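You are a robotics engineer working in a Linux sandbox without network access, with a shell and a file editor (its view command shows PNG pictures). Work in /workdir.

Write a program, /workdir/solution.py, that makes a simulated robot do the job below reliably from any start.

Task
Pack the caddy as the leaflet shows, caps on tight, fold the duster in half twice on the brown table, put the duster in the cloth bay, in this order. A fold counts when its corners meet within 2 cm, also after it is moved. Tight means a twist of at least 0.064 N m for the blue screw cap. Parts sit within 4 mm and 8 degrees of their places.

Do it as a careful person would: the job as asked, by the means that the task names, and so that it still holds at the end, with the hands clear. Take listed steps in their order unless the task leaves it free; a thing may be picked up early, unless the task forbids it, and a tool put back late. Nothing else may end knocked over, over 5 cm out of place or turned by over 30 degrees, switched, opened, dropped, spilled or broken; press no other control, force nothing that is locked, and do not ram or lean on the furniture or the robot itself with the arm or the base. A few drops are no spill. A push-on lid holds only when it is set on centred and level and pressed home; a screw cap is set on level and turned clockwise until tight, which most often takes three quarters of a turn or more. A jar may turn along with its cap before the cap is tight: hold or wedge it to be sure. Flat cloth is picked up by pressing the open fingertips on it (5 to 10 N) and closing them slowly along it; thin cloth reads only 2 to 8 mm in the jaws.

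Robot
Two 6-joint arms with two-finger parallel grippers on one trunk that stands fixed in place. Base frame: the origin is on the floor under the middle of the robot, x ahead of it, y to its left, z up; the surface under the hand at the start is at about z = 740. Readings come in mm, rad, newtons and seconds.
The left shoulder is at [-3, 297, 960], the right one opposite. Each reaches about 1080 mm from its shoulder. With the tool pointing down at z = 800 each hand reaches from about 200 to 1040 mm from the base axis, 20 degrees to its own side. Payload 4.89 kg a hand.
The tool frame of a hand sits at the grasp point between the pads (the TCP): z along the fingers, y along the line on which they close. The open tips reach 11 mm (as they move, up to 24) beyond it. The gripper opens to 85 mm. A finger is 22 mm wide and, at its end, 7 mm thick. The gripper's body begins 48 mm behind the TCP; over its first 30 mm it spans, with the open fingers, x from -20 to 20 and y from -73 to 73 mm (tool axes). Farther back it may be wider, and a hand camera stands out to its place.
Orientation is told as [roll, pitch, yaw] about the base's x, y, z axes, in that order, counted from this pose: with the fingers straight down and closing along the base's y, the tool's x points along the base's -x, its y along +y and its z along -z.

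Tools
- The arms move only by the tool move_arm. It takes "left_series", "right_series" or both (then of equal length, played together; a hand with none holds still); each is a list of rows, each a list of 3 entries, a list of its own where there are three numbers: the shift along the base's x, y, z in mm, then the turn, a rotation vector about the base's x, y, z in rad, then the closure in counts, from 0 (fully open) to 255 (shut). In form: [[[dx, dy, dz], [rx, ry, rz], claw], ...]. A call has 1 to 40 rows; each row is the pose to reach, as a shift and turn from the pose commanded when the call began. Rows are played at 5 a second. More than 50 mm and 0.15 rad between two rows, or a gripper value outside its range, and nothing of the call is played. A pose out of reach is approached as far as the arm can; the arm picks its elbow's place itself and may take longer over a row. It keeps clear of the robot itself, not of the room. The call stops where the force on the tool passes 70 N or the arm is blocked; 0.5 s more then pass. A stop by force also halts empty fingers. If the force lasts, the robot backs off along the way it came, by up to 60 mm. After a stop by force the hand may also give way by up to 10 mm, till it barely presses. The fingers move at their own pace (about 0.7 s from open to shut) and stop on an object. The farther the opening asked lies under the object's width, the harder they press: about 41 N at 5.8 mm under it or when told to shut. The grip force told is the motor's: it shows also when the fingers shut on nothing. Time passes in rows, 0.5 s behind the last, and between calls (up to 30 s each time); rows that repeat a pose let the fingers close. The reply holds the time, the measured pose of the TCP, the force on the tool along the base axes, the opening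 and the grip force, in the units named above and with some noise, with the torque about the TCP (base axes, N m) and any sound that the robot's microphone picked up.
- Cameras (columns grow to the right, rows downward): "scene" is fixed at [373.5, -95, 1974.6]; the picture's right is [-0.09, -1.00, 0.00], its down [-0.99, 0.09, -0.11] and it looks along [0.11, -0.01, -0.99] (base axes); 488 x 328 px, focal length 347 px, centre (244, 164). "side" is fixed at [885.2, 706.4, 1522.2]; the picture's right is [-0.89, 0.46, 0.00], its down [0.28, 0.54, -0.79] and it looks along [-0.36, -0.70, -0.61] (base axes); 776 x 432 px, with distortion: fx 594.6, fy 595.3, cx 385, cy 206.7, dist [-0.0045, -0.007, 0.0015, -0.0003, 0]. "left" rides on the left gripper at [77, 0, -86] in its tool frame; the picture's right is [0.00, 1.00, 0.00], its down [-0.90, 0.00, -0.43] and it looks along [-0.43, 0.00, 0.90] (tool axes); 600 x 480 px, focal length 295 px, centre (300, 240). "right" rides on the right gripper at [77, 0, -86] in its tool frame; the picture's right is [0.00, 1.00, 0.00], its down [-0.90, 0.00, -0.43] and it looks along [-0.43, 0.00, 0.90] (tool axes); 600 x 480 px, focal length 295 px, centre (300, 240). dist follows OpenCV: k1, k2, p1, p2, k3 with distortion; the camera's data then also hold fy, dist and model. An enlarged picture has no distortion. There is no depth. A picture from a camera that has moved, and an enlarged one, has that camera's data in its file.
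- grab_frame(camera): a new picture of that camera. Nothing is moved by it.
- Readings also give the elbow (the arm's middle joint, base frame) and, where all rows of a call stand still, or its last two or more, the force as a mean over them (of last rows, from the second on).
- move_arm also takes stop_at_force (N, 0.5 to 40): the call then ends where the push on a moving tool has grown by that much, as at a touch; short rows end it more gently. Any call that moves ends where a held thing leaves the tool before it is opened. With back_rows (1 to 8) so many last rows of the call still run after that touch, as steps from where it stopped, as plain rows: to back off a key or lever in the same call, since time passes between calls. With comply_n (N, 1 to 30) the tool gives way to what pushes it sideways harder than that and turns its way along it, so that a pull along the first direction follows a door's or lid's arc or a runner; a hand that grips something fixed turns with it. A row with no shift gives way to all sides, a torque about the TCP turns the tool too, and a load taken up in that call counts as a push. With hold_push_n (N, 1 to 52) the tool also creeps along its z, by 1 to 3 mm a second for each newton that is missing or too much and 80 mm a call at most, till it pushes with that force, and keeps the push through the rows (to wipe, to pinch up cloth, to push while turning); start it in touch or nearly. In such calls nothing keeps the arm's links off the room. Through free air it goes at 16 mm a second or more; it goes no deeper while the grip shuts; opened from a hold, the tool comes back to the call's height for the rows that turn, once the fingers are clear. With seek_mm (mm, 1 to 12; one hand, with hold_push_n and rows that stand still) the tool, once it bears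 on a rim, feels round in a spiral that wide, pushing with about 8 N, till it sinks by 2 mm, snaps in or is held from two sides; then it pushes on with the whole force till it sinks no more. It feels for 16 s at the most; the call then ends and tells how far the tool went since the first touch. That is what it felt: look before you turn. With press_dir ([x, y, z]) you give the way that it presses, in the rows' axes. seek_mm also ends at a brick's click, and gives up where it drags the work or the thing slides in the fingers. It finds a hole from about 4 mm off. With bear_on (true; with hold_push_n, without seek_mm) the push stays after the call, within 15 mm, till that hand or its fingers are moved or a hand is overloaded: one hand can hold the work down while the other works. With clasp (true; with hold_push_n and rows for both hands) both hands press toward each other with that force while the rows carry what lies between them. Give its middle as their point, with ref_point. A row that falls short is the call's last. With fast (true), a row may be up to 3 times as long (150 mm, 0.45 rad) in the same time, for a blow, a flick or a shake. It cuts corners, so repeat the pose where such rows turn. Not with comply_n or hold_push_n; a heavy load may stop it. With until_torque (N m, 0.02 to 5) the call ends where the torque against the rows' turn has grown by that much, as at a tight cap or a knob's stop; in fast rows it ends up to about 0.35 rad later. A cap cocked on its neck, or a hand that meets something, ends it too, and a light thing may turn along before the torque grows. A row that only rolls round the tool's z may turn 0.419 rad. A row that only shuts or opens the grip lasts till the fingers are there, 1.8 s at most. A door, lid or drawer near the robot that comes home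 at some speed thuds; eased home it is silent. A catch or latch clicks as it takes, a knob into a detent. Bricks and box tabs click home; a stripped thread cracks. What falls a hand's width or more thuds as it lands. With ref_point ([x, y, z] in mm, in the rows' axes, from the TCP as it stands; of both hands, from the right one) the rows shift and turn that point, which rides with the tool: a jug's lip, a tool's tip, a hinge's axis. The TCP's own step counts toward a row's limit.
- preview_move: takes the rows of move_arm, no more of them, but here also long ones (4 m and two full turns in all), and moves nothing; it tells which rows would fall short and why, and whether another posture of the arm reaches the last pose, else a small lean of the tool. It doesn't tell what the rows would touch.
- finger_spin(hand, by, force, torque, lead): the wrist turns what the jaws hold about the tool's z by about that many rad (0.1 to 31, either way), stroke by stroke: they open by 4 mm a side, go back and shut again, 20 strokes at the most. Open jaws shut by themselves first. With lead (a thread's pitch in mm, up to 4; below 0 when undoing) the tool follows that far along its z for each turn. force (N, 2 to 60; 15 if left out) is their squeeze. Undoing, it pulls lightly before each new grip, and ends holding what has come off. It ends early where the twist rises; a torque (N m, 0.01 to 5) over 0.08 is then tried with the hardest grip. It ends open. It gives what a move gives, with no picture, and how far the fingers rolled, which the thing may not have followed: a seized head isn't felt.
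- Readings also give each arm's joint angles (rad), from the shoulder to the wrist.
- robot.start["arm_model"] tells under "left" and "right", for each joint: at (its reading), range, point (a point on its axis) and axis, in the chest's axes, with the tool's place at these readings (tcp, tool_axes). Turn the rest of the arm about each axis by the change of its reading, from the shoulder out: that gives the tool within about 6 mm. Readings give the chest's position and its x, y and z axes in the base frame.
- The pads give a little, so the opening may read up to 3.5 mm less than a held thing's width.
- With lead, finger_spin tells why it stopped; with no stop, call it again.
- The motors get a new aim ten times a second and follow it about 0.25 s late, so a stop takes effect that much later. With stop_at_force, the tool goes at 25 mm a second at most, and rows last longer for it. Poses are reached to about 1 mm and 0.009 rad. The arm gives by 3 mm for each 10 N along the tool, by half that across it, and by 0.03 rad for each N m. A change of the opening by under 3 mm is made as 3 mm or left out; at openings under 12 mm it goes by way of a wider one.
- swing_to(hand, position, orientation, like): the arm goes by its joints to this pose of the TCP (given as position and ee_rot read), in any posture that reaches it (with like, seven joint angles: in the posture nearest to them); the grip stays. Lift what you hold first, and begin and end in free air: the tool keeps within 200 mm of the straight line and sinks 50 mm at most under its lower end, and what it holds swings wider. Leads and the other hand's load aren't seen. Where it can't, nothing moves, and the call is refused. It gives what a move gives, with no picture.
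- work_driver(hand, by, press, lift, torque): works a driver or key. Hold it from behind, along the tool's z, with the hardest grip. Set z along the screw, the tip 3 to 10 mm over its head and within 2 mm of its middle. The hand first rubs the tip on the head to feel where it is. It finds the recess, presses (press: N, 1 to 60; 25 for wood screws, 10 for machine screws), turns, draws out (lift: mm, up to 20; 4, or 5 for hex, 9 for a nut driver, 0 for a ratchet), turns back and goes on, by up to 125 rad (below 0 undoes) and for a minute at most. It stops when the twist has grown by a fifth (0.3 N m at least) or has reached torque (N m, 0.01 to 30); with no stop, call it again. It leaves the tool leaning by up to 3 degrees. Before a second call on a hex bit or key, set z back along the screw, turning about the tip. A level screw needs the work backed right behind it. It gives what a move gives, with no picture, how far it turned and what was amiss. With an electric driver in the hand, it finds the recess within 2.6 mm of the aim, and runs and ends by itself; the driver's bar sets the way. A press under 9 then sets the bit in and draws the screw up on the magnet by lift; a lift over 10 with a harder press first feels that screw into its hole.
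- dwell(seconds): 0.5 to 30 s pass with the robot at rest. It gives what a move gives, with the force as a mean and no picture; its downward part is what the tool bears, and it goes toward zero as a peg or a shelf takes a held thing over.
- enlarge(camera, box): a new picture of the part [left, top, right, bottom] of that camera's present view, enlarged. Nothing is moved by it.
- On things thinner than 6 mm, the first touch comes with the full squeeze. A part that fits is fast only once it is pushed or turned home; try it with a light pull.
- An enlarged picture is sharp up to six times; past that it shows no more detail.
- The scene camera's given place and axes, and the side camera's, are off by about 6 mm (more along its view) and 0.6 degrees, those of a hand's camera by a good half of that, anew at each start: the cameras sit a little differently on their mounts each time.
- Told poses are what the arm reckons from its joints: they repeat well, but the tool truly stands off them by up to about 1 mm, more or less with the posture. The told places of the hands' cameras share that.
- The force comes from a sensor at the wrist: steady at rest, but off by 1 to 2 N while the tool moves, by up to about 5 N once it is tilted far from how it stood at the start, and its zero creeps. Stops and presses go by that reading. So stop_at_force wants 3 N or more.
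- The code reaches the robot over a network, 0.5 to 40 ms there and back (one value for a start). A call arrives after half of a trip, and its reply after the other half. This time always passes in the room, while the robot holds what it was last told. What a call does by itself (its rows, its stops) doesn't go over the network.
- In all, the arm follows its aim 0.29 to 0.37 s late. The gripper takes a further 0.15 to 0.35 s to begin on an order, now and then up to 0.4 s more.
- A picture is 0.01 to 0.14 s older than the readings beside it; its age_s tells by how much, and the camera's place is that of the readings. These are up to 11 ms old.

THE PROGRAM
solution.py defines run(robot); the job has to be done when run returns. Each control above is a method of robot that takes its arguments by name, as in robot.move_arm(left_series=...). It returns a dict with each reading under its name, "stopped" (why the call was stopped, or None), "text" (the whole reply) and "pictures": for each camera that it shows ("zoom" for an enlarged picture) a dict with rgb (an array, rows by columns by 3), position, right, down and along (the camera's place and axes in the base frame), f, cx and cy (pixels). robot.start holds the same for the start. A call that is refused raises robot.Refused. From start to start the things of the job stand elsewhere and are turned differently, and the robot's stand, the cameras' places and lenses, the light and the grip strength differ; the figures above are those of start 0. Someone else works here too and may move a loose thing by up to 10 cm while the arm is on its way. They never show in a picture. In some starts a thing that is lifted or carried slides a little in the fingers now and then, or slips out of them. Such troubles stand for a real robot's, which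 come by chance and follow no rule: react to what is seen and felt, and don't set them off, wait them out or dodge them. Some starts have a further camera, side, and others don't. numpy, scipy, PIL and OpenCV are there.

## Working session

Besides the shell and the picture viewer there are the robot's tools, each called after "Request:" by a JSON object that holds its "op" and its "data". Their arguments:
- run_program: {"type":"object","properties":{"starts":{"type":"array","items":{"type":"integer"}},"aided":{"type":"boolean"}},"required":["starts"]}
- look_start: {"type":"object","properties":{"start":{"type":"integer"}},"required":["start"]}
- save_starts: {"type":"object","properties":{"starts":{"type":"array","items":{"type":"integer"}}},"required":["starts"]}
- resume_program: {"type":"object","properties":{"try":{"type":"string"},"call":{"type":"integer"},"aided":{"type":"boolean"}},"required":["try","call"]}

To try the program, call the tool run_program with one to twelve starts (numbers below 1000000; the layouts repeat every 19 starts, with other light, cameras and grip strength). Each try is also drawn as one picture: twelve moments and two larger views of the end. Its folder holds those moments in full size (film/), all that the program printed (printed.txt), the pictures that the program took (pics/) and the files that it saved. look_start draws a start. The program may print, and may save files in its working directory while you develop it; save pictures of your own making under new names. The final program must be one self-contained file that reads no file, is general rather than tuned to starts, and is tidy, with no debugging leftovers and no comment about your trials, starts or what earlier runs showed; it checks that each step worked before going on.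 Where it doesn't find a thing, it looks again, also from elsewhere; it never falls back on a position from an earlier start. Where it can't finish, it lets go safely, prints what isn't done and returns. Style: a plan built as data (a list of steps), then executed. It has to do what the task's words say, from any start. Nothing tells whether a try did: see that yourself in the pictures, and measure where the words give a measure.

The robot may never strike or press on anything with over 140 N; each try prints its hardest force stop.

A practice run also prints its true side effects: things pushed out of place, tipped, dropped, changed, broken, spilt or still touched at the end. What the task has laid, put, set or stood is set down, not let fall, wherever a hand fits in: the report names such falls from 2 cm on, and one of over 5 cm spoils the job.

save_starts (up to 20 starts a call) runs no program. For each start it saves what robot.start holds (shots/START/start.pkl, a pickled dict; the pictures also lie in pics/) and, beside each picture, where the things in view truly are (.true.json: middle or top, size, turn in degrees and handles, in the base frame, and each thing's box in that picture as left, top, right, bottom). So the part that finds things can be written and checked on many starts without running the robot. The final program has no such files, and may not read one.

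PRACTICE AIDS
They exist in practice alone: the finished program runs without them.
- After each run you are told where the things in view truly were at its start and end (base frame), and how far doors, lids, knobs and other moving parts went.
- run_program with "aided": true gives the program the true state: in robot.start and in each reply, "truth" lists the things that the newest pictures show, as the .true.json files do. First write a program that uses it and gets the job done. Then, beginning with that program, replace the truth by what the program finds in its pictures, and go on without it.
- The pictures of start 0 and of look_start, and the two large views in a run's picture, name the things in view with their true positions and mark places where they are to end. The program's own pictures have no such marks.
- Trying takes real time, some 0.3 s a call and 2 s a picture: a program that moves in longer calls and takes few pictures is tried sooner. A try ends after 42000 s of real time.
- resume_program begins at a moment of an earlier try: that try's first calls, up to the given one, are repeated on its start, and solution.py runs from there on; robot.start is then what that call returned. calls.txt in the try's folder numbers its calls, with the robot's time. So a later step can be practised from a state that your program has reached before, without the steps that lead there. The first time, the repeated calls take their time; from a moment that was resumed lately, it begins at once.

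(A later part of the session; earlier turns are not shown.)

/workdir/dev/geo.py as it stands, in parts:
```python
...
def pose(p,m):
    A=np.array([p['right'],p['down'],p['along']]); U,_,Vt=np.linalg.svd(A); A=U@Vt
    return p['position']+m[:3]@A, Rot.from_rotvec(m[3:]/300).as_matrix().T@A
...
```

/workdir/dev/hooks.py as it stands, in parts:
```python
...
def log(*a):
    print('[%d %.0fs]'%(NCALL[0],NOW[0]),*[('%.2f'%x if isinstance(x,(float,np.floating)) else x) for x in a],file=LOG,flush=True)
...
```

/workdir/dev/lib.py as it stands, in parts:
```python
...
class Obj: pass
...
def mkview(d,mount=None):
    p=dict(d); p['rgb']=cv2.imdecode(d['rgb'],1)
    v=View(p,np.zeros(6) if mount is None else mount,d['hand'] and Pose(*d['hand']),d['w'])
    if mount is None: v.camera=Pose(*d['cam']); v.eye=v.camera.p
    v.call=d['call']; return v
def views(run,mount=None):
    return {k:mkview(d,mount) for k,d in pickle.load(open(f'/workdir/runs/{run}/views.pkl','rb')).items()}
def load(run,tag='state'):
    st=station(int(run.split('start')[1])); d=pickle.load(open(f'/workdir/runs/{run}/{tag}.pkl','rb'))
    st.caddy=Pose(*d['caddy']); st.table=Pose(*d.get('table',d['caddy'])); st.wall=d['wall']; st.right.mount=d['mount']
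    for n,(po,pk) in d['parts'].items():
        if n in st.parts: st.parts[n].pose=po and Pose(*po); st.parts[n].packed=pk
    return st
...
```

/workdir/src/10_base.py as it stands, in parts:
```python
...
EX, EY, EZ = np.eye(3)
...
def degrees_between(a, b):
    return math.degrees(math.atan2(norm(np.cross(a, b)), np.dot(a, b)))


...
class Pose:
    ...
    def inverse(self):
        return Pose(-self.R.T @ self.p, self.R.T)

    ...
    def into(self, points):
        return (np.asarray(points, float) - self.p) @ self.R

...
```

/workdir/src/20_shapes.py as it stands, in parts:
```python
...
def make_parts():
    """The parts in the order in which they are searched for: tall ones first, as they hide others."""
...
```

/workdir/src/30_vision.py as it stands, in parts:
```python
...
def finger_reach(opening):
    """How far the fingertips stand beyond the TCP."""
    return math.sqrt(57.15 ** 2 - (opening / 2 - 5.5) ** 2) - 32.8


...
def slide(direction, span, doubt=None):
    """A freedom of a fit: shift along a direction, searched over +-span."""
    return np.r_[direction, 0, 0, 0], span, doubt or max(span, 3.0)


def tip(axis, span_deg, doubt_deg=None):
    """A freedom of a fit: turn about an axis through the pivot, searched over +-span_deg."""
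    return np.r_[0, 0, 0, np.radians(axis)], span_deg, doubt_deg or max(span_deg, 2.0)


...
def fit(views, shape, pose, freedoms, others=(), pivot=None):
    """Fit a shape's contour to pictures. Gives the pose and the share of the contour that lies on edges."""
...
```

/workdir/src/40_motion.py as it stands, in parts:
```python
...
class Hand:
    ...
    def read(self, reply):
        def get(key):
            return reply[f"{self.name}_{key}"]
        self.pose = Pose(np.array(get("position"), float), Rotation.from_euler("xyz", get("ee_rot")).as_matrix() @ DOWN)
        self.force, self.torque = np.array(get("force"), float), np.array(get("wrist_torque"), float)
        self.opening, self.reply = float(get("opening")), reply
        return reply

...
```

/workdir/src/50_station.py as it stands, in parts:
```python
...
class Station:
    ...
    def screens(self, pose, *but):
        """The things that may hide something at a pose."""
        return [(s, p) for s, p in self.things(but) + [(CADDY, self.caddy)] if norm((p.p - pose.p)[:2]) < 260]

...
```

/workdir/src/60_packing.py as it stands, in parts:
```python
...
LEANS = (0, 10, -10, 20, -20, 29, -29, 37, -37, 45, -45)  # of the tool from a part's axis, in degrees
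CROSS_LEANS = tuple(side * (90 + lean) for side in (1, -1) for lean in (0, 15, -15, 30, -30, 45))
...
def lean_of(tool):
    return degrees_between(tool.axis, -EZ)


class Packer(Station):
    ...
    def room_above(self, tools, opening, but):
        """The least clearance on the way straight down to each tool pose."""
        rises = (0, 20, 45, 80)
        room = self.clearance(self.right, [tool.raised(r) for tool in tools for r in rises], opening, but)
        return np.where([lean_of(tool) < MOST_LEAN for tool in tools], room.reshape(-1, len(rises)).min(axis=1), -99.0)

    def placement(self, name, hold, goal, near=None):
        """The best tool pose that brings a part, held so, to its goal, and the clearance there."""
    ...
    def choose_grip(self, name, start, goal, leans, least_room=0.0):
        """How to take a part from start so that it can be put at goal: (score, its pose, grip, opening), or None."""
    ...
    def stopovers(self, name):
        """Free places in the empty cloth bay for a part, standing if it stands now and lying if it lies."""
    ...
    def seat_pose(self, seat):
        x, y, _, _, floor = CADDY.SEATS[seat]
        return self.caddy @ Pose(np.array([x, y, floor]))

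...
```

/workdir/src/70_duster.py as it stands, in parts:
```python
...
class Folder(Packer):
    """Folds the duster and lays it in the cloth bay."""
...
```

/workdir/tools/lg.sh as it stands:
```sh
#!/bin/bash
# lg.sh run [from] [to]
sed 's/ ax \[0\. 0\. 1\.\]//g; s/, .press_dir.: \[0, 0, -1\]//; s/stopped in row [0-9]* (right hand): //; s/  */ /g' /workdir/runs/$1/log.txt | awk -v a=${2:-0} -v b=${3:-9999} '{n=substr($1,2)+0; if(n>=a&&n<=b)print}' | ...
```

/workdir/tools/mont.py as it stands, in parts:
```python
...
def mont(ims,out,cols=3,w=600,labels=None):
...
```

View /workdir/view/b.png

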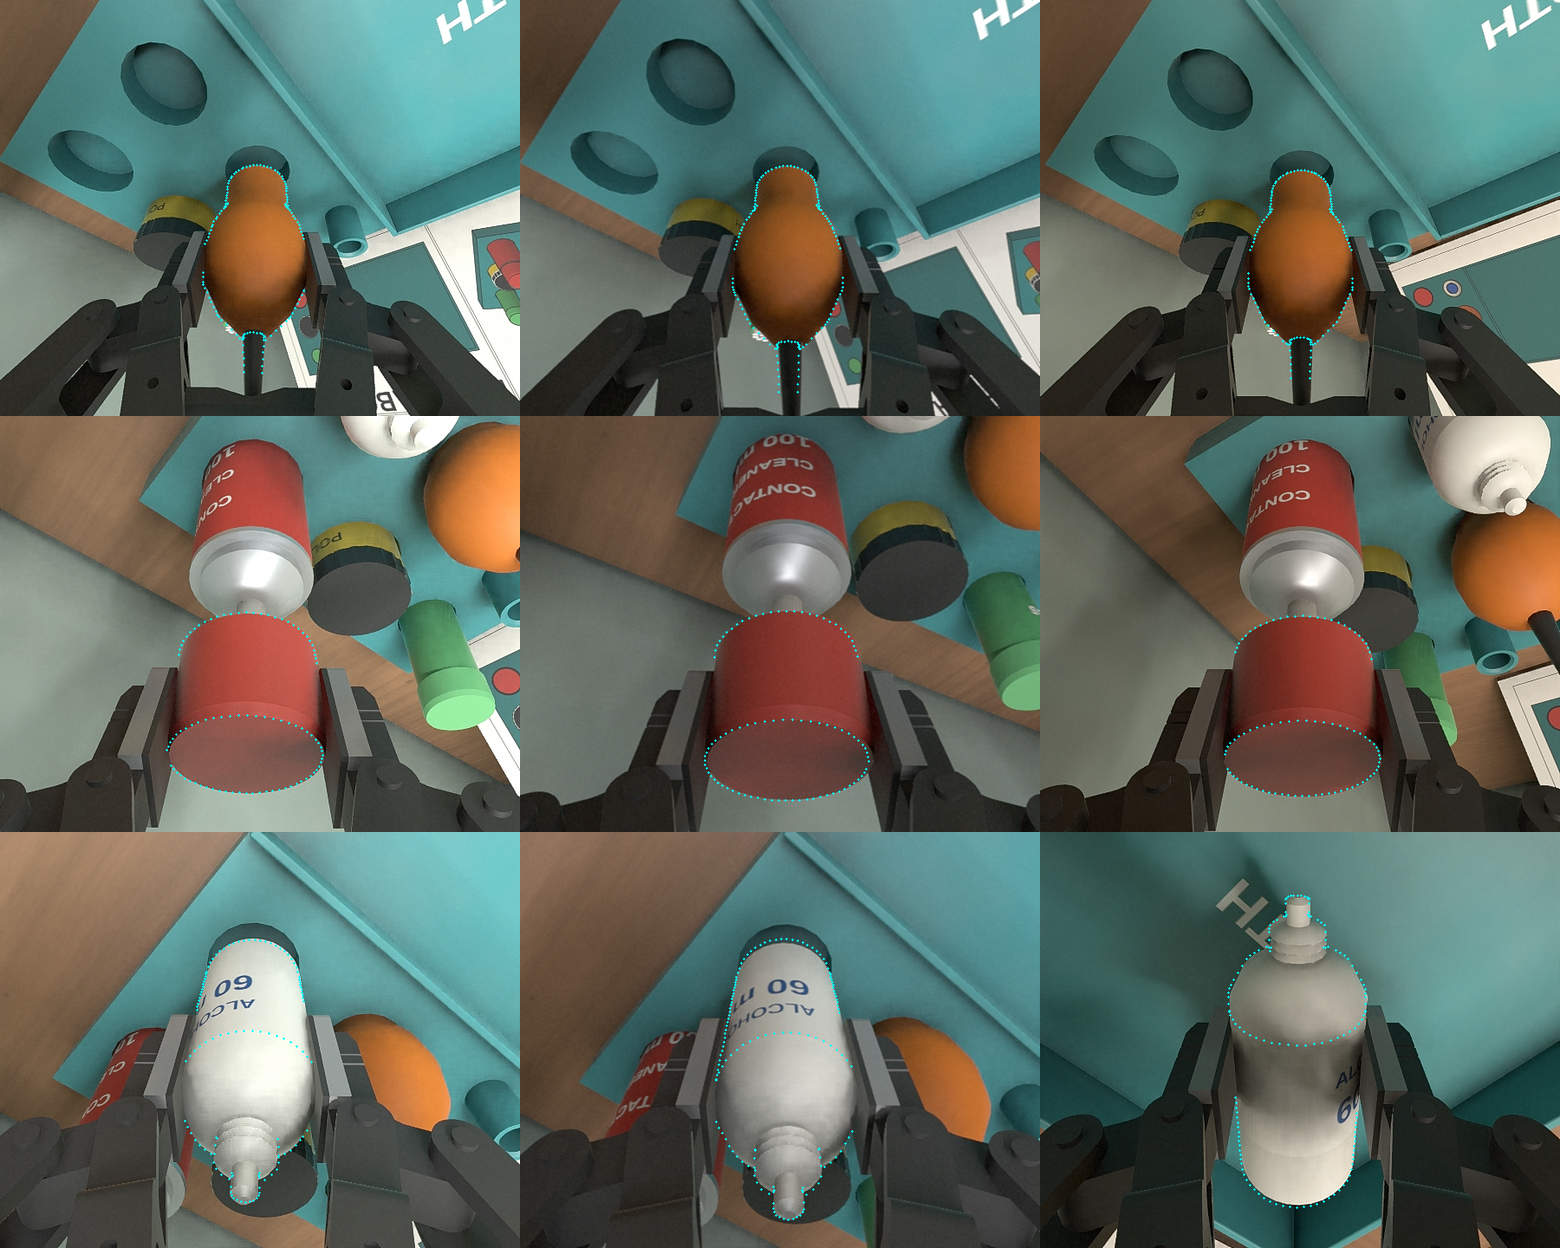

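```bash
cd /workdir; cat > /tmp/sq2.py <<'E'
exec(open('/workdir/dev/lib.py').read())
D=pickle.load(open('/tmp/holdset.pkl','rb')); P=make_parts()
class Sq:
    def __init__(s,l,S): s.l=l; s.S=np.array(S)
    def contour(s,eye):
        p,t=s.l.contour(eye/s.S); return p*s.S,t*s.S
for d in sorted([d for d in D if d['n']==0],key=lambda d:d['name']):
    name=d['name']; part=P[name]; st=load(d['run'],d['tag']); st.parts[name].pose=None
    v=mkview(d['v']); ax=d['ax']; hold=Pose(d['p'],np.c_[np.cross(EY,ax),EY,ax]); pose=v.hand@hold; across=v.hand.R[:,1]
    sh=Sq(part.shape,(1,min(1,(d['w']+.7)/part.width),1)); piv=v.hand.out(EZ*(finger_reach(d['w'])-12)); piv=pose.p+pose.axis*np.dot(piv-pose.p,pose.axis)
    side=np.cross(across,pose.axis); oth=st.screens(pose)
    H=[[slide(across,0,.5),slide(pose.axis,0,.3),tip(across,0,.3)],
       [slide(across,0,.5),slide(EZ,18,6),tip(across,0,.5)],
       [slide(across,0,.5),slide(EZ,14,6),tip(across,12,4)],
       [slide(across,0,.5),slide(pose.axis,12,6),tip(across,12,4),slide(side,6,2)]]
    out=[]
    for F in H:
        p,q=fit([v],sh,pose,F,oth,piv); e=p.out(EZ*part.shape.height/2)-d['true']
        out.append((q,np.hypot(*e[:2]),e[2],degrees_between(p.axis,pose.axis)))
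    if max(o[1] for o in out)>1.6 or max(abs(o[2]) for o in out)>1.8 or out[0][0]<max(o[0] for o in out)-.12:
        print('%-14s %-11s %3d t%-2d'%(name,d['run'],d['call'],d['tilt']),' | '.join('q%.2f %4.1f %5.1f %4.1fd'%o for o in out))
E
python /tmp/sq2.py
```

```text
black brush    012_start11 219 t90 q0.73  1.6   1.1  0.0d | q0.80  1.6  -0.4  0.2d | q0.81  1.6   0.1  0.4d | q0.91  0.1  -1.8  0.8d
black brush    012_start11 234 t0  q0.47  1.2   3.5  0.0d | q0.59  1.2  -0.0  0.0d | q0.88  2.5   1.1  9.9d | q0.92  7.7   0.7  5.7d
black brush    028_start0  319 t90 q0.71  0.6   0.0  0.1d | q0.73  0.7   0.3  0.2d | q0.82  0.7  -1.5  2.9d | q0.97  1.6  -1.9  1.4d
black brush    028_start10 227 t90 q0.91  1.2  -0.8  0.0d | q0.97  1.2  -1.8  0.1d | q0.97  1.2  -1.7  0.2d | q0.97  1.5  -2.3  0.3d
black brush    028_start10 242 t1  q0.49  1.3   0.9  0.0d | q0.61  1.3  -0.2  0.1d | q0.58  1.3   0.1  1.6d | q0.74  2.9  -0.3  0.6d
black brush    028_start16 204 t90 q0.65  1.8  -0.3  0.1d | q0.76  1.9   0.5  0.2d | q0.73  1.9  -0.5  1.7d | q0.90  1.4  -0.9  0.9d
black brush    028_start16 219 t0  q0.69  1.3   1.2  0.0d | q0.68  1.3   0.7  0.1d | q0.66  1.4   0.7  0.6d | q0.74  2.5   0.5  0.1d
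black brush    028_start2  216 t90 q0.74  0.4  -0.2  0.1d | q0.71  0.4  -0.2  0.2d | q0.68  0.4  -1.0  1.5d | q0.89  2.1  -2.0  0.8d
black brush    028_start2  231 t1  q0.60  0.5   0.2  0.0d | q0.61  0.5  -0.4  0.1d | q0.65  0.5  -0.7  0.2d | q0.91  6.7  -0.1  1.5d
black brush    028_start2  316 t89 q0.71  1.6   0.1  0.0d | q0.72  1.6  -0.2  0.2d | q0.69  1.6  -1.2  1.9d | q0.94  0.9  -2.0  0.6d
black brush    028_start2  331 t1  q0.45  1.2   0.9  0.0d | q0.57  1.2  -0.4  0.0d | q0.93  2.4   0.8  7.9d | q0.96  7.6   0.3  4.3d
black brush    028_start3  271 t90 q0.73  0.5  -0.2  0.1d | q0.85  0.5  -1.5  0.1d | q0.87  0.5  -1.4  0.0d | q0.92  1.0  -2.3  0.5d
black brush    028_start3  286 t1  q0.79  0.5   0.5  0.0d | q0.83  0.6  -0.3  0.1d | q0.66  0.9  -0.8  5.2d | q0.86  5.7  -0.1  0.3d
black brush    028_start5  202 t90 q0.40  1.0   1.7  0.2d | q0.74  0.9   0.3  0.3d | q0.73  0.9  -0.3  1.1d | q0.91  0.7  -0.9  0.6d
black brush    028_start5  217 t0  q0.46  0.3   1.3  0.0d | q0.49  0.3  -0.3  0.0d | q0.90  1.5   1.1  9.4d | q0.95  7.2   0.3  5.3d
black brush    028_start5  271 t90 q0.64  2.0  20.3  0.0d | q0.90  1.7  -0.2  0.0d | q0.97  1.7   6.4  5.6d | q0.82  1.3  14.7 12.2d
black brush    028_start5  291 t0  q0.52  0.3   2.3  0.0d | q0.58  0.3   0.6  0.0d | q0.92  1.9   1.0 11.9d | q0.99  6.7   0.9  2.1d
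blue brush     012_start11 251 t90 q0.90  1.8   0.5  0.0d | q0.95  1.6  -0.8  0.0d | q0.95  1.6  -0.8  0.0d | q0.96  1.8  -0.6  0.1d
blue brush     012_start11 284 t1  q0.84  0.5   3.1  0.0d | q0.84  0.5  -0.2  0.0d | q0.94  0.5   0.1  2.1d | q0.97  3.3  -0.4  0.2d
blue brush     028_start0  349 t90 q0.89  1.2  -0.9  0.0d | q0.93  1.1  -1.5  0.1d | q0.94  1.1  -1.2  0.9d | q0.93  3.7  -4.0  0.2d
blue brush     028_start0  363 t2  q0.86  0.6   1.5  0.0d | q0.91  0.5  -0.3  0.1d | q0.91  0.4  -0.1  1.6d | q0.97  3.6   0.0  0.6d
blue brush     028_start1  261 t90 q0.93  1.3  -1.5  0.0d | q0.82  1.2  -0.9  0.1d | q0.97  1.2  -0.5  0.7d | q0.88  3.2  -2.4  0.6d
blue brush     028_start1  276 t1  q0.91  2.3  -0.4  0.0d | q0.97  2.3  -0.9  0.2d | q0.99  2.3  -0.9  0.5d | q0.99  3.2  -0.9  0.3d
blue brush     028_start1  326 t2  q0.88  0.9   0.3  0.0d | q0.99  0.9  -0.8  0.2d | q0.99  1.0  -0.9  0.8d | q1.00  2.7  -0.8  1.0d
blue brush     028_start10 258 t90 q0.91  1.6   0.1  0.0d | q0.98  1.7  -0.6  0.1d | q0.99  1.7  -0.6  0.5d | q0.94  3.5  -1.6  1.3d
blue brush     028_start10 272 t1  q0.89  2.7   1.0  0.0d | q0.94  2.7   0.2  0.1d | q0.96  2.8   0.1  0.8d | q0.99  3.5  -0.0  0.3d
blue brush     028_start12 261 t90 q0.75  0.8  -0.1  0.0d | q0.82  0.8  -0.6  0.2d | q0.85  0.8  -2.3  3.5d | q0.88  1.5  -0.8  0.7d
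blue brush     028_start16 234 t90 q0.90  0.6   0.2  0.1d | q0.97  0.6  -0.3  0.2d | q1.00  0.6  -0.1  1.0d | q0.97  2.6  -1.8  1.3d
blue brush     028_start16 248 t1  q0.87  2.3   0.7  0.1d | q1.00  2.3  -0.0  0.0d | q1.00  2.3  -0.0  0.1d | q1.00  2.9  -0.1  0.3d
blue brush     028_start3  319 t90 q0.94  1.1  -1.1  0.1d | q0.92  0.8  -0.9  0.2d | q0.97  0.8  -0.6  1.2d | q0.91  3.2  -2.4  1.1d
blue brush     028_start3  333 t1  q0.88  2.0   0.3  0.0d | q0.99  2.0  -0.8  0.1d | q0.94  1.4  -1.1  4.6d | q0.94  1.1  -1.1  4.3d
blue brush     028_start4  297 t90 q0.90  1.1  -0.6  0.0d | q0.92  1.2  -1.1  0.2d | q0.99  1.2  -0.8  1.3d | q0.95  1.5  -2.0  1.8d
blue brush     028_start4  312 t2  q0.76  1.8  -0.4  0.0d | q0.87  1.9  -1.1  0.2d | q0.88  1.9  -1.1  0.7d | q0.88  1.9  -1.1  0.6d
blue brush     028_start6  240 t90 q0.79  0.4   0.7  0.2d | q0.82  0.4   0.1  0.1d | q0.94  0.3   0.8  1.5d | q0.90  2.9  -1.2  1.2d
blue brush     028_start6  255 t2  q0.87  0.5   3.1  0.0d | q0.85  0.4   0.2  0.0d | q0.94  0.7   0.6  2.7d | q0.99  3.7   0.3  0.2d
blue brush     028_start7  240 t90 q0.88  1.0  -1.0  0.1d | q0.93  0.8  -1.4  0.2d | q0.96  0.8  -1.1  1.3d | q0.91  3.2  -3.0  1.0d
blue brush     028_start7  255 t1  q0.91  0.4   0.9  0.0d | q0.94  0.5  -0.5  0.3d | q1.00  0.6  -0.8  1.0d | q1.00  1.6  -0.8  0.1d
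blue cap       012_start11 159 t0  q0.94  0.8  -0.1  0.0d | q0.92  0.7  -0.1  0.1d | q0.90  0.7  -0.2  0.4d | q0.90  1.8   2.9 11.7d
blue cap       028_start0  239 t0  q0.49  0.8   0.0  0.0d | q0.39  0.7   1.1  0.0d | q0.66  0.6   1.6  1.7d | q0.91  2.2   2.5 11.4d
blue cap       028_start10 165 t0  q0.89  2.0  -0.0  0.0d | q0.91  2.0   0.0  0.1d | q0.93  2.0   0.1  0.6d | q0.89  2.9   3.7 11.4d
blue cap       028_start12 149 t0  q0.84  1.4   0.1  0.0d | q0.88  1.4   0.1  0.0d | q0.88  1.4   0.1  0.1d | q0.72  1.5   2.8 10.9d
blue cap       028_start16 146 t0  q0.96  1.4  -0.0  0.1d | q0.94  1.4  -0.1  0.1d | q0.96  1.5  -0.1  0.5d | q0.85  1.9   3.0 11.5d
blue cap       028_start4  152 t0  q0.77  1.4   0.1  0.0d | q0.77  1.4   0.1  0.0d | q0.82  1.4   0.1  0.2d | q1.00  1.0  -1.1  0.9d
blue cap       028_start5  158 t0  q0.60  0.3   0.4  0.0d | q0.82  0.3  -0.2  0.0d | q0.86  0.3  -0.2  0.5d | q0.90  1.0  -1.0  0.7d
blue cap       028_start6  159 t0  q0.73  0.9   0.0  0.0d | q0.71  0.9   0.0  0.0d | q0.71  0.9   0.0  0.2d | q0.90  2.3   2.7 12.2d
blue cap       028_start7  159 t0  q0.80  0.6  -0.5  0.0d | q0.80  0.6  -0.5  0.0d | q0.83  0.5  -0.5  0.2d | q0.89  3.1   2.6 11.9d
dropper bottle 012_start11 108 t2  q0.60  0.7  -0.3  0.1d | q0.61  0.8  -0.6  0.4d | q0.60  0.9  -0.3  0.8d | q0.79  1.4   0.9  0.1d
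dropper bottle 012_start12 104 t0  q0.73  0.1  -0.4  0.3d | q0.85  0.1  -0.3  0.9d | q0.82  0.1  -0.2  1.2d | q0.86  0.3  -0.6  1.1d
dropper bottle 012_start2  111 t90 q0.67  2.4  -0.4  0.1d | q0.68  2.2  -0.7  0.5d | q0.81  2.2   0.3  2.2d | q0.78  2.1   0.4  2.4d
dropper bottle 012_start2  126 t0  q0.46  0.7  -0.3  0.0d | q0.50  0.7  -0.1  0.1d | q0.54  0.8  -1.3  2.7d | q0.69  1.6   0.1  4.4d
dropper bottle 012_start5   94 t0  q0.56  0.3  -0.1  0.2d | q0.67  0.3  -0.3  0.7d | q0.90  0.3  -0.3  1.6d | q0.90  0.8   0.6  2.0d
dropper bottle 028_start0  183 t0  q0.55  1.0  -0.2  0.0d | q0.60  1.0   0.1  0.5d | q0.72  1.0   0.4  1.4d | q0.78  0.8  -0.2  1.0d
dropper bottle 028_start1  110 t0  q0.69  1.5  -1.6  0.3d | q0.83  1.5  -2.3  0.8d | q0.84  1.4  -2.3  1.2d | q0.83  2.1  -1.3  1.5d
dropper bottle 028_start10  96 t1  q0.55  1.1  -0.4  0.2d | q0.64  1.1  -0.7  0.6d | q0.73  1.2  -0.7  1.3d | q0.73  1.0  -0.1  1.4d
dropper bottle 028_start12  98 t1  q0.57  0.7  -0.7  0.4d | q0.66  0.6  -1.2  0.9d | q0.72  0.6  -1.3  1.3d | q0.73  0.9  -0.8  1.6d
dropper bottle 028_start16  95 t0  q0.73  1.0   0.1  0.3d | q0.78  1.1  -0.0  0.5d | q0.78  1.1  -0.0  0.8d | q0.88  1.4   0.9  1.6d
dropper bottle 028_start3  158 t0  q0.75  0.4  -0.8  0.3d | q0.77  0.4  -0.8  0.6d | q0.89  0.4  -0.8  0.9d | q0.90  0.7  -0.1  1.3d
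dropper bottle 028_start4  101 t0  q0.76  1.6  -0.9  0.3d | q0.74  1.5  -0.8  0.6d | q0.80  1.5  -1.4  1.1d | q0.82  2.1  -0.2  1.4d
dropper bottle 028_start5   96 t1  q0.60  0.4   1.0  0.0d | q0.72  0.5  -0.3  0.5d | q0.66  0.6  -0.9  1.4d | q0.87  1.4   0.8  1.9d
dropper bottle 028_start6   98 t0  q0.58  0.3   0.0  0.2d | q0.69  0.2  -0.0  0.8d | q0.80  0.1   0.2  1.5d | q0.81  0.1   0.1  1.5d
dropper bottle 028_start7   98 t0  q0.76  0.6  -1.8  0.2d | q0.77  0.5  -2.2  0.4d | q0.77  0.5  -2.1  0.4d | q0.89  1.0  -1.5  1.5d
dust blower    012_start11  78 t0  q0.89  1.9   0.7  0.1d | q0.95  1.9   0.4  0.3d | q0.95  1.9   0.4  1.1d | q0.95  2.0   0.6  1.8d
dust blower    012_start5   64 t0  q0.79  0.8   0.9  0.1d | q0.85  0.8   0.5  0.3d | q0.96  0.9   0.6  2.0d | q0.96  0.7   0.3  1.3d
dust blower    028_start5   66 t0  q0.81  0.7   1.2  0.1d | q0.82  0.7   1.0  0.4d | q0.95  0.9   1.2  2.1d | q0.96  0.2   0.9  1.4d
dust blower    028_start8   69 t1  q0.96  1.7  -1.4  0.1d | q0.96  1.7  -1.5  0.3d | q0.96  1.7  -1.4  0.7d | q0.92  1.3  -2.1  0.7d
green cap      012_start11  34 t4  q0.25  1.5  -0.2  0.1d | q0.58  1.4   0.4  0.1d | q0.98  2.2  -0.3  4.1d | q1.00  1.2  -0.7  4.0d
green cap      028_start1  125 t0  q0.94  0.7  -0.8  0.1d | q0.92  0.7  -0.8  0.2d | q0.92  0.7  -0.8  0.4d | q0.97  1.9  -0.0  0.1d
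green cap      028_start10 111 t1  q0.94  2.3  -0.9  0.1d | q0.96  2.3  -1.0  0.2d | q0.96  2.3  -1.0  0.4d | q0.95  1.4  -0.2  0.0d
green cap      028_start4  116 t0  q0.95  1.8  -0.4  0.1d | q0.95  1.7  -0.3  0.1d | q0.95  1.7  -0.4  0.3d | q0.95  2.3  -0.0  0.0d
polish jar     012_start11  63 t0  q0.76  1.1   0.1  0.0d | q0.77  1.1   0.1  0.1d | q0.77  1.1   0.1  0.1d | q0.94  0.9  -0.3  0.1d
polish jar     012_start2   49 t0  q0.78  0.6  -0.4  0.2d | q0.85  0.7  -0.3  0.4d | q0.83  0.7  -0.3  0.5d | q0.94  0.2  -0.7  0.3d
polish jar     028_start0   49 t0  q0.73  0.9  -0.3  0.1d | q0.72  0.9  -0.2  0.1d | q0.77  1.1  -0.6  0.8d | q0.95  0.4  -1.1  0.5d
polish jar     028_start10  50 t0  q1.00  1.7  -0.4  0.0d | q1.00  1.7  -0.4  0.1d | q1.00  1.7  -0.4  0.1d | q0.99  1.7  -0.5  0.1d
polish jar     028_start2   53 t0  q0.21  0.5   3.3  0.0d | q0.91  0.3  -0.6  0.7d | q0.88  0.3  -0.6  0.9d | q0.91  0.2  -0.4  0.9d
polish jar     028_start4   54 t0  q0.89  1.7  -0.2  0.1d | q0.90  1.7  -0.2  0.1d | q0.91  1.7  -0.2  0.2d | q0.91  1.7  -0.2  0.1d
red cap        012_start11 141 t0  q0.79  1.2   0.0  0.0d | q0.79  1.2   0.0  0.0d | q0.79  1.2   0.0  0.0d | q0.95  0.7  -0.6  0.3d
red cap        028_start4  134 t0  q0.93  1.9   0.4  0.1d | q0.91  1.9   0.5  0.1d | q0.90  1.9   0.4  0.1d | q0.93  2.0   0.5  0.1d
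spray can      028_start0  168 t1  q0.68  0.7   0.0  0.3d | q0.69  0.6  -0.1  0.7d | q0.68  0.6  -0.0  0.9d | q0.54  1.9  -0.7  0.4d
spray can      028_start1   95 t0  q0.68  0.5  -1.0  0.3d | q0.60  0.3  -2.4  0.2d | q0.70  0.5  -1.6  0.4d | q0.62  1.9  -2.6  0.7d
spray can      028_start10  81 t0  q0.78  1.7  -0.5  0.4d | q0.77  1.7  -0.5  0.6d | q0.76  1.7  -0.5  0.6d | q0.76  1.7  -0.6  0.7d
spray can      028_start2   83 t0  q0.68  0.6   0.1  0.3d | q0.68  0.6   0.0  0.6d | q0.69  0.7   0.0  0.7d | q0.76  1.8  -2.2  2.1d
spray can      028_start3  143 t0  q0.59  1.0  -0.8  0.2d | q0.61  1.0  -1.1  0.6d | q0.61  1.0  -1.1  0.8d | q0.68  2.6   0.2  1.9d
spray can      028_start4   86 t1  q0.61  1.7  -1.1  0.3d | q0.65  1.8  -1.2  0.5d | q0.62  1.8  -1.1  0.8d | q0.63  1.6  -1.3  0.9d
spray can      028_start6   83 t0  q0.61  1.4   1.2  0.3d | q0.66  1.6  -2.0  0.4d | q0.65  1.6  -1.9  0.5d | q0.71  2.2  -1.4  1.3d
spray can      028_start7   83 t1  q0.71  0.6  -1.2  0.4d | q0.71  0.6  -1.2  0.6d | q0.70  0.6  -1.1  0.7d | q0.73  1.1  -2.9  1.7d
swab tube      012_start11  48 t0  q0.67  0.9   0.5  0.1d | q0.67  0.9   0.6  0.1d | q0.78  0.8   0.9  1.1d | q0.87  1.8  -0.3  0.6d
swab tube      012_start12  38 t0  q0.83  1.7  -0.5  0.0d | q0.88  1.8  -0.5  0.2d | q0.81  1.8  -0.3  0.7d | q0.91  2.2  -0.8  0.1d
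swab tube      012_start5   34 t0  q0.72  0.5   0.7  0.1d | q0.72  0.5   0.7  0.1d | q0.74  0.7   1.2  1.1d | q0.92  2.0  -0.0  0.0d
swab tube      028_start10  34 t0  q0.95  1.8  -0.5  0.1d | q0.94  1.8  -0.5  0.1d | q0.94  1.8  -0.5  0.2d | q0.92  2.1  -0.6  0.0d
swab tube      028_start12  38 t0  q0.79  0.9   0.3  0.0d | q0.78  0.9   0.3  0.0d | q0.77  1.0   0.6  0.9d | q0.91  1.7  -0.0  0.0d
swab tube      028_start4   39 t1  q0.68  1.7  -0.4  0.1d | q0.69  1.7  -0.5  0.0d | q0.77  1.3  -0.2  1.8d | q0.92  0.2  -0.5  0.7d
swab tube      028_start5   34 t1  q0.36  1.2  16.9  0.0d | q0.81  1.2   1.6  0.3d | q0.86  1.6   0.6  2.1d | q0.89  0.9   0.5  0.3d
swab tube      028_start6   38 t0  q0.79  0.7   1.0  0.1d | q0.79  0.6   0.9  0.2d | q0.80  0.6   0.8  0.6d | q0.91  1.9   0.4  0.1d
```

```bash
cd /workdir; cat > /tmp/bb.py <<'E'
exec(open('/workdir/dev/lib.py').read())
import re
def load2(run,tag):
    s=int(run.split('start')[1]); r=Obj(); r.start=pickle.load(open(f'/workdir/shots/{s%19}/start.pkl','rb')); st=Folder(r)
    d=pickle.load(open(f'/workdir/runs/{run}/{tag}.pkl','rb'))
    st.caddy=Pose(*d['caddy']); st.table=Pose(*d['table']); st.wall=d['wall']; st.front=d['front']
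    for n,(po,pk) in d['parts'].items(): st.parts[n].pose=po and Pose(*po); st.parts[n].packed=pk
    return st
for s in (1,6,7,12,2,5,3):
    run=f'028_start{s}'; n=[int(l[1:].split()[0]) for l in open(f'/workdir/runs/{run}/log.txt') if '== stand the black' in l][0]
    tag=[f for f in sorted(glob.glob(f'/workdir/runs/{run}/state_*.pkl')) if int(f[-7:-4])<=n][-1].split('/')[-1][:-4]
    st=load2(run,tag); print(run,tag,st.caddy.p,st.wall)
    for name,seat in (('black brush','right socket'),('blue brush','left socket')):
        p=st.parts[name].pose; g=st.seat_pose(seat); print('  ',name,st.table.into(p.p),p.axis,'direct',bool(st.choose_grip(name,p,g,LEANS)))
        for so in st.stopovers(name):
            a=st.choose_grip(name,p,so,CROSS_LEANS,-20); b=st.choose_grip(name,so,g,LEANS,-20)
            def rm(c,goal): 
                if not c: return None
                return round(float(st.room_above([c[1]@c[2]],c[3],[name])[0]),1), round(float(st.placement(name,c[2].inverse(),goal)[1]),1), round(lean_of(c[1]@c[2]))
            print('       ',so.axis,rm(a,so),rm(b,g))
        st.parts[name].pose=g
E
python /tmp/bb.py; ls view pics | head -40
```

```text
028_start1 state_225 [ 657.72 -359.35  739.09] -258.0
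   black brush [  96.01 -127.03   43.  ] [-0.  1.  0.] direct False
        [-0.7  -0.71  0.  ] (-4.2, 4.0, 0) (4.6, 18.9, 45)
        [-1. -0.  0.] (-4.2, 4.0, 0) (3.2, 18.9, 45)
        [-0.71  0.7   0.  ] (-4.2, 4.0, 0) (4.6, 18.9, 45)
        [-0.  1.  0.] (-4.2, 4.0, 0) (4.6, 18.9, 45)
        [ 0. -1.  0.] (-4.2, 4.0, 0) (-6.3, 18.9, 45)
        [ 0.71 -0.7   0.  ] (-4.2, 4.0, 0) (4.1, 18.9, 45)
   blue brush [-284.8   -23.93   19.  ] [ 0.09 -1.    0.  ] direct False
        [-0.7  -0.71  0.  ] (46.0, 4.0, 0) (4.6, 15.8, 45)
        [-1. -0.  0.] (46.0, 4.0, 0) (3.2, 18.9, 45)
        [-0.71  0.7   0.  ] (46.0, 4.0, 0) (4.6, 15.8, 45)
        [-0.  1.  0.] (46.0, 4.0, 0) (4.6, 15.8, 45)
        [ 0. -1.  0.] (46.0, 4.0, 0) (-6.3, 15.8, 45)
        [ 0.71 -0.7   0.  ] (46.0, 4.0, 0) (4.1, 15.8, 45)
028_start6 state_221 [ 759.18 -410.33  740.45] -257.0
   black brush [  92.7  -121.17   43.  ] [0.07 1.   0.  ] direct False
        [-0.71 -0.71  0.  ] (-5.3, 4.0, 0) (4.6, 18.9, 45)
        [-1. -0.  0.] (-5.3, 4.0, 0) (3.3, 18.9, 45)
        [-0.71  0.71  0.  ] (-5.3, 4.0, 0) (4.6, 18.9, 45)
        [-0.  1.  0.] (-5.3, 4.0, 0) (4.6, 18.9, 45)
        [ 0. -1.  0.] (-5.3, 4.0, 0) (-4.3, 18.9, 45)
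        [ 0.71 -0.71  0.  ] (-5.3, 4.0, 0) (3.9, 18.9, 45)
   blue brush [-256.23  -34.35   19.  ] [-0.03 -1.    0.  ] direct False
        [-0.71 -0.71  0.  ] (32.1, 4.0, 0) (4.6, 15.8, 45)
        [-1. -0.  0.] (32.1, 4.0, 0) (3.3, 18.9, 45)
        [-0.71  0.71  0.  ] (32.1, 4.0, 0) (4.6, 15.8, 45)
        [-0.  1.  0.] (32.1, 4.0, 0) (4.6, 15.8, 45)
        [ 0. -1.  0.] (32.1, 4.0, 0) (-4.3, 15.8, 45)
        [ 0.71 -0.71  0.  ] (32.1, 4.0, 0) (3.9, 15.8, 45)
028_start7 state_208 [ 608.27 -359.71  739.31] -257.0
   black brush [-228.63  -83.89    0.  ] [0. 0. 1.] direct True
        [0. 0. 1.] None (43.2, 10.4, 37)
        [0. 0. 1.] None (46.8, 10.4, 37)
        [0. 0. 1.] None (43.2, 10.4, 37)
        [0. 0. 1.] None (57.1, 10.4, 37)
   blue brush [-258.55  -43.38   19.  ] [-0.14 -0.99  0.  ] direct False
        [-0.71 -0.71  0.  ] (47.5, 4.0, 0) (4.6, 15.8, 45)
        [-1. -0.  0.] (47.5, 4.0, 0) (3.2, 18.9, 45)
        [-0.71  0.71  0.  ] (47.5, 4.0, 0) (4.6, 15.8, 45)
        [-0.  1.  0.] (47.5, 4.0, 0) (4.6, 15.8, 45)
        [ 0. -1.  0.] (47.5, 4.0, 0) (-4.1, 15.8, 45)
        [ 0.71 -0.71  0.  ] (47.5, 4.0, 0) (3.8, 15.8, 45)
028_start12 state_194 [ 759.72 -509.89  740.11] -258.0
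   black brush [ 29.99 175.59  14.  ] [ 1.   -0.02  0.  ] direct False
        [-0.71 -0.71  0.  ] (5.9, 4.0, 0) (4.6, 18.9, 45)
        [-1. -0.  0.] None (4.6, 18.9, 45)
        [-0.71  0.71  0.  ] (5.9, 4.0, 0) (4.6, 18.9, 45)
        [-0.  1.  0.] (5.9, 4.0, 0) (4.6, 18.9, 45)
        [ 0. -1.  0.] (5.9, 4.0, 0) (-3.0, 18.9, 45)
        [ 0.71 -0.71  0.  ] (5.9, 4.0, 0) (3.8, 18.9, 45)
   blue brush [-285.51  -35.11   19.  ] [ 0.11 -0.99  0.  ] direct False
        [-0.71 -0.71  0.  ] (51.9, 4.0, 0) (4.6, 15.8, 45)
        [-1. -0.  0.] (51.9, 4.0, 0) (4.6, 18.9, 45)
        [-0.71  0.71  0.  ] (51.9, 4.0, 0) (4.6, 15.8, 45)
        [-0.  1.  0.] (51.9, 4.0, 0) (4.6, 15.8, 45)
        [ 0. -1.  0.] (51.9, 4.0, 0) (-3.0, 15.8, 45)
        [ 0.71 -0.71  0.  ] (51.9, 4.0, 0) (3.8, 15.8, 45)
028_start2 state_205 [ 608.79 -359.27  739.83] -258.0
   black brush [-241.08  -11.     19.  ] [ 0.09 -1.    0.  ] direct False
        [-0.7  -0.71  0.  ] (2.6, 4.0, 0) (4.6, 18.9, 45)
        [-1. -0.  0.] (2.6, 4.0, 0) (3.2, 18.9, 45)
        [-0.71  0.7   0.  ] (2.6, 4.0, 0) (4.6, 18.9, 45)
        [-0.  1.  0.] (2.6, 4.0, 0) (4.6, 18.9, 45)
        [ 0. -1.  0.] (2.6, 4.0, 0) (-3.3, 18.9, 45)
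        [ 0.71 -0.7   0.  ] (2.6, 4.0, 0) (3.8, 18.9, 45)
   blue brush [-277.43  -14.07   19.  ] [ 0.09 -1.    0.  ] direct False
        [-0.7  -0.71  0.  ] (28.5, 4.0, 15) (4.6, 15.8, 45)
        [-1. -0.  0.] (28.5, 4.0, 15) (3.2, 18.9, 45)
        [-0.71  0.7   0.  ] (28.5, 4.0, 15) (4.6, 15.8, 45)
        [-0.  1.  0.] (28.5, 4.0, 15) (4.6, 15.8, 45)
        [ 0. -1.  0.] (28.5, 4.0, 15) (-3.3, 15.8, 45)
        [ 0.71 -0.7   0.  ] (28.5, 4.0, 15) (3.8, 15.8, 45)
028_start5 state_191 [ 656.78 -410.53  740.67] -256.0
   black brush [-229.32  -31.1    19.  ] [-0.04 -1.    0.  ] direct False
        [-0.71 -0.7   0.  ] (5.8, 4.0, 0) (4.6, 18.9, 45)
        [-1.  0.  0.] (5.8, 4.0, 0) (3.4, 18.9, 45)
        [-0.7   0.71  0.  ] (5.8, 4.0, 0) (4.6, 18.9, 45)
        [0. 1. 0.] (5.8, 4.0, 0) (4.6, 18.9, 45)
        [-0. -1.  0.] (5.8, 4.0, 0) (-3.0, 18.9, 45)
        [ 0.7  -0.71  0.  ] (5.8, 4.0, 0) (4.6, 18.9, 45)
   blue brush [-265.6  -29.5   19. ] [-0.04 -1.    0.  ] direct False
        [-0.71 -0.7   0.  ] (51.9, 4.0, 0) (4.6, 15.8, 45)
        [-1.  0.  0.] (51.9, 4.0, 0) (3.4, 18.9, 45)
        [-0.7   0.71  0.  ] (51.9, 4.0, 0) (4.6, 15.8, 45)
        [0. 1. 0.] (51.9, 4.0, 0) (4.6, 15.8, 45)
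        [-0. -1.  0.] (51.9, 4.0, 0) (-3.0, 15.8, 45)
        [ 0.7  -0.71  0.  ] (51.9, 4.0, 0) (4.6, 15.8, 45)
028_start3 state_260 [ 759.06 -409.37  739.51] -257.0
   black brush [-236.77  -27.83   19.  ] [ 0.01 -1.    0.  ] direct False
        [-0.71 -0.71  0.  ] (2.7, 4.0, 0) (4.6, 18.9, 45)
        [-1. -0.  0.] (2.7, 4.0, 0) (3.3, 18.9, 45)
        [-0.71  0.71  0.  ] (2.7, 4.0, 0) (4.6, 18.9, 45)
        [-0.  1.  0.] (2.7, 4.0, 0) (4.6, 18.9, 45)
        [ 0. -1.  0.] (2.7, 4.0, 0) (-4.0, 18.9, 45)
        [ 0.71 -0.71  0.  ] (2.7, 4.0, 0) (4.0, 18.9, 45)
   blue brush [-273.5   -28.13   19.  ] [ 0.01 -1.    0.  ] direct False
        [-0.71 -0.71  0.  ] (39.3, 4.0, 0) (4.6, 15.8, 45)
        [-1. -0.  0.] (39.3, 4.0, 0) (3.3, 18.9, 45)
        [-0.71  0.71  0.  ] (39.3, 4.0, 0) (4.6, 15.8, 45)
        [-0.  1.  0.] (39.3, 4.0, 0) (4.6, 15.8, 45)
        [ 0. -1.  0.] (39.3, 4.0, 0) (-4.0, 15.8, 45)
        [ 0.71 -0.71  0.  ] (39.3, 4.0, 0) (4.0, 15.8, 45)
pics:

view:
a.png
all.txt
all_right.png
all_scene.png
b.png
c.png
```

```bash
cd /workdir; for s in 0 1 2 3 4 5 6 7 8 10 12 16; do echo "=== $s"; W=140 tools/lg.sh 028_start$s | grep "GONE\|find_again\|\] black brush\|\] blue brush\|NOT IN" | head -9; done
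```

```text
=== 0
[24 63s] blue brush [ 441.61 -435.18 758.79] err [-0.39 -1.18 -0.21]
[24 63s] black brush [ 478.33 -435.82 758.79] err [ 0.33 -0.82 -0.21]
[82 195s] find_again dust blower -> None true [712.0, -433.0, 806.0] t10 
[135 338s] find_again dust blower -> None true [744.0, -437.0, 798.0] t60 
[142 351s] find_again dust blower -> None true [744.0, -437.0, 798.0] t60 
=== 1
[28 85s] find_again black brush -> None true [416.0, -451.0, 759.0] t90 (4.1s)
[28 85s] blue brush [ 379.1 -454.21 758.09] err [-0.9 -0.21 -0.91]
[28 85s] black brush [ 417.11 -470.11 809.09] err [ 1.11 -19.11 50.09]
[45 127s] GONE ['polish jar']
[49 138s] find_again polish jar -> None true [483.0, -539.0, 764.0] t0 
[66 171s] GONE ['black brush']
[70 179s] find_again black brush -> None true [416.0, -451.0, 759.0] t90 (2.7s)
[251 537s] find_again blue brush -> None true [379.0, -446.0, 759.0] t90 
=== 2
[28 83s] find_again black brush -> None true [373.0, -442.0, 759.0] t90 (2.2s)
[28 83s] blue brush [ 337.12 -444.02 758.83] err [ 0.12 0.98 -0.17]
[28 83s] black brush [ 373.37 -440.83 758.83] err [ 0.37 1.17 -0.17]
[267 582s] find_again black brush -> None true [611.0, -306.0, 754.0] t90 (2.0s)
[306 651s] find_again black brush -> None true [611.0, -306.0, 753.0] t90 (6.0s)
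=== 3
[28 84s] find_again black brush -> None true [522.0, -509.0, 759.0] t90 (2.6s)
[28 84s] blue brush [ 486.14 -508.37 758.51] err [ 0.14 0.63 -0.49]
[28 84s] black brush [ 522.61 -507.97 758.51] err [ 0.61 1.03 -0.49]
[30 98s] GONE ['swab tube']
[34 107s] find_again swab tube -> None true [499.0, -617.0, 778.0] t0 
[36 114s] GONE ['swab tube']
[40 124s] find_again swab tube -> None true [499.0, -617.0, 778.0] t0 
[42 131s] GONE ['swab tube']
[46 140s] find_again swab tube -> None true [499.0, -617.0, 778.0] t0 
=== 4
[28 83s] find_again black brush -> None true [530.0, -460.0, 759.0] t90 (4.0s)
[28 83s] blue brush [ 493.39 -458.21 758.65] err [-0.61 1.79 -0.35]
[28 83s] black brush [ 530.16 -477.69 809.65] err [ 0.16 -17.69 50.65]
[200 432s] GONE ['black brush']
[204 439s] find_again black brush -> None true [530.0, -460.0, 759.0] t90 (3.1s)
[206 448s] GONE ['black brush']
[210 456s] find_again black brush -> None true [530.0, -460.0, 759.0] t90 (3.5s)
[212 465s] GONE ['black brush']
[216 472s] find_again black brush -> None true [530.0, -460.0, 759.0] t90 (3.4s)
=== 5
[24 65s] blue brush [ 390.52 -510.34 759.67] err [ 0.52 -0.34 0.67]
[24 65s] black brush [ 426.73 -511.85 759.67] err [0.73 0.15 0.67]
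=== 6
[28 88s] find_again black brush -> None true [537.0, -516.0, 759.0] t90 (4.8s)
[28 88s] blue brush [ 500.81 -514.67 759.45] err [-0.19 0.33 0.45]
[28 88s] black brush [ 856.58 -461.74 783.45] err [319.58 54.26 24.45]
=== 7
[28 87s] find_again black brush -> None true [376.0, -478.0, 759.0] t90 (5.9s)
[28 87s] blue brush [ 339.39 -473.18 758.31] err [-0.61 -0.18 -0.69]
[28 87s] black brush [ 379.51 -444.34 809.31] err [ 3.51 33.66 50.31]
[211 458s] GONE ['black brush']
[215 467s] find_again black brush -> None true [376.0, -478.0, 759.0] t90 (4.4s)
[217 477s] GONE ['black brush']
[221 485s] find_again black brush -> None true [376.0, -478.0, 759.0] t90 (4.5s)
=== 8
[28 85s] find_again black brush -> None true [535.0, -517.0, 759.0] t90 (3.6s)
[28 85s] blue brush [ 498.97 -511.89 758.44] err [-0.03 1.11 -0.56]
[28 85s] black brush [ 534.82 -516.64 758.44] err [-0.18 0.36 -0.56]
[87 212s] find_again dust blower -> None true [790.0, -507.0, 797.0] t62 
[112 255s] find_again dust blower -> None true [786.0, -496.0, 796.0] t66 
[193 399s] CADDY NOT IN PLACE
[238 479s] find_again blue cap -> None true [496.0, -412.0, 750.0] t0 
[362 705s] find_again blue cap -> None true [496.0, -412.0, 826.0] t0 (2.0s)
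[369 726s] GONE ['blue cap']
=== 10
[24 64s] blue brush [ 351.54 -608.28 758.65] err [-0.46 -0.28 -0.35]
[24 64s] black brush [ 386.87 -616.29 758.65] err [-0.13 -0.29 -0.35]
[151 314s] GONE ['blue cap']
[155 322s] find_again blue cap -> None true [468.0, -282.0, 750.0] t0 
=== 12
[28 84s] find_again black brush -> None true [517.0, -611.0, 759.0] t90 (2.8s)
[28 84s] blue brush [ 481.71 -615.18 759.11] err [ 0.71 -0.18 0.11]
[28 84s] black brush [ 859.04 -335.57 754.11] err [342.04 275.43 -4.89]
[196 416s] GONE ['black brush']
[200 424s] find_again black brush -> None true [517.0, -611.0, 759.0] t90 (3.6s)
[205 438s] GONE ['black brush']
[209 446s] find_again black brush -> None true [517.0, -611.0, 759.0] t90 (2.4s)
[211 453s] GONE ['black brush']
[215 461s] find_again black brush -> None true [517.0, -611.0, 759.0] t90 (3.8s)
=== 16
[24 63s] blue brush [ 342.21 -502.46 759.17] err [0.21 0.54 0.17]
[24 63s] black brush [ 378.42 -504.65 759.17] err [0.42 0.35 0.17]
```

```bash
cd /workdir; cat > /tmp/a.py <<'E'
exec(open('/workdir/dev/lib.py').read())
ims=[];ks=[]
for s,calls in ((1,(20,22)),(4,(20,)),(6,(20,)),(7,(20,22)),(12,(20,)),(3,(20,30))):
    vs=pickle.load(open(f'/workdir/runs/028_start{s}/views.pkl','rb')); print(s,list(vs)[:16])
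    for c in calls: ims.append(cv2.imdecode(vs[c]['rgb'],1)); ks.append(f'{s} {c}')
mont(ims,'/workdir/view/b.png',3,600,ks)
E
python /tmp/a.py
```

```text
1 [0, 3, 6, 8, 10, 12, 14, 20, 22, 24, 26, 28, 30, 31, 36, 38]
4 [0, 3, 6, 8, 10, 12, 14, 20, 22, 24, 26, 28, 31, 32, 37, 39]
6 [0, 3, 6, 8, 10, 12, 14, 20, 22, 24, 26, 28, 30, 31, 36, 38]
7 [0, 3, 6, 8, 10, 12, 14, 20, 22, 24, 26, 28, 30, 31, 36, 38]
12 [0, 3, 6, 8, 10, 12, 14, 20, 22, 24, 26, 28, 30, 31, 36, 38]
3 [0, 3, 6, 8, 10, 12, 14, 20, 22, 24, 26, 28, 30, 32, 34, 36]
```

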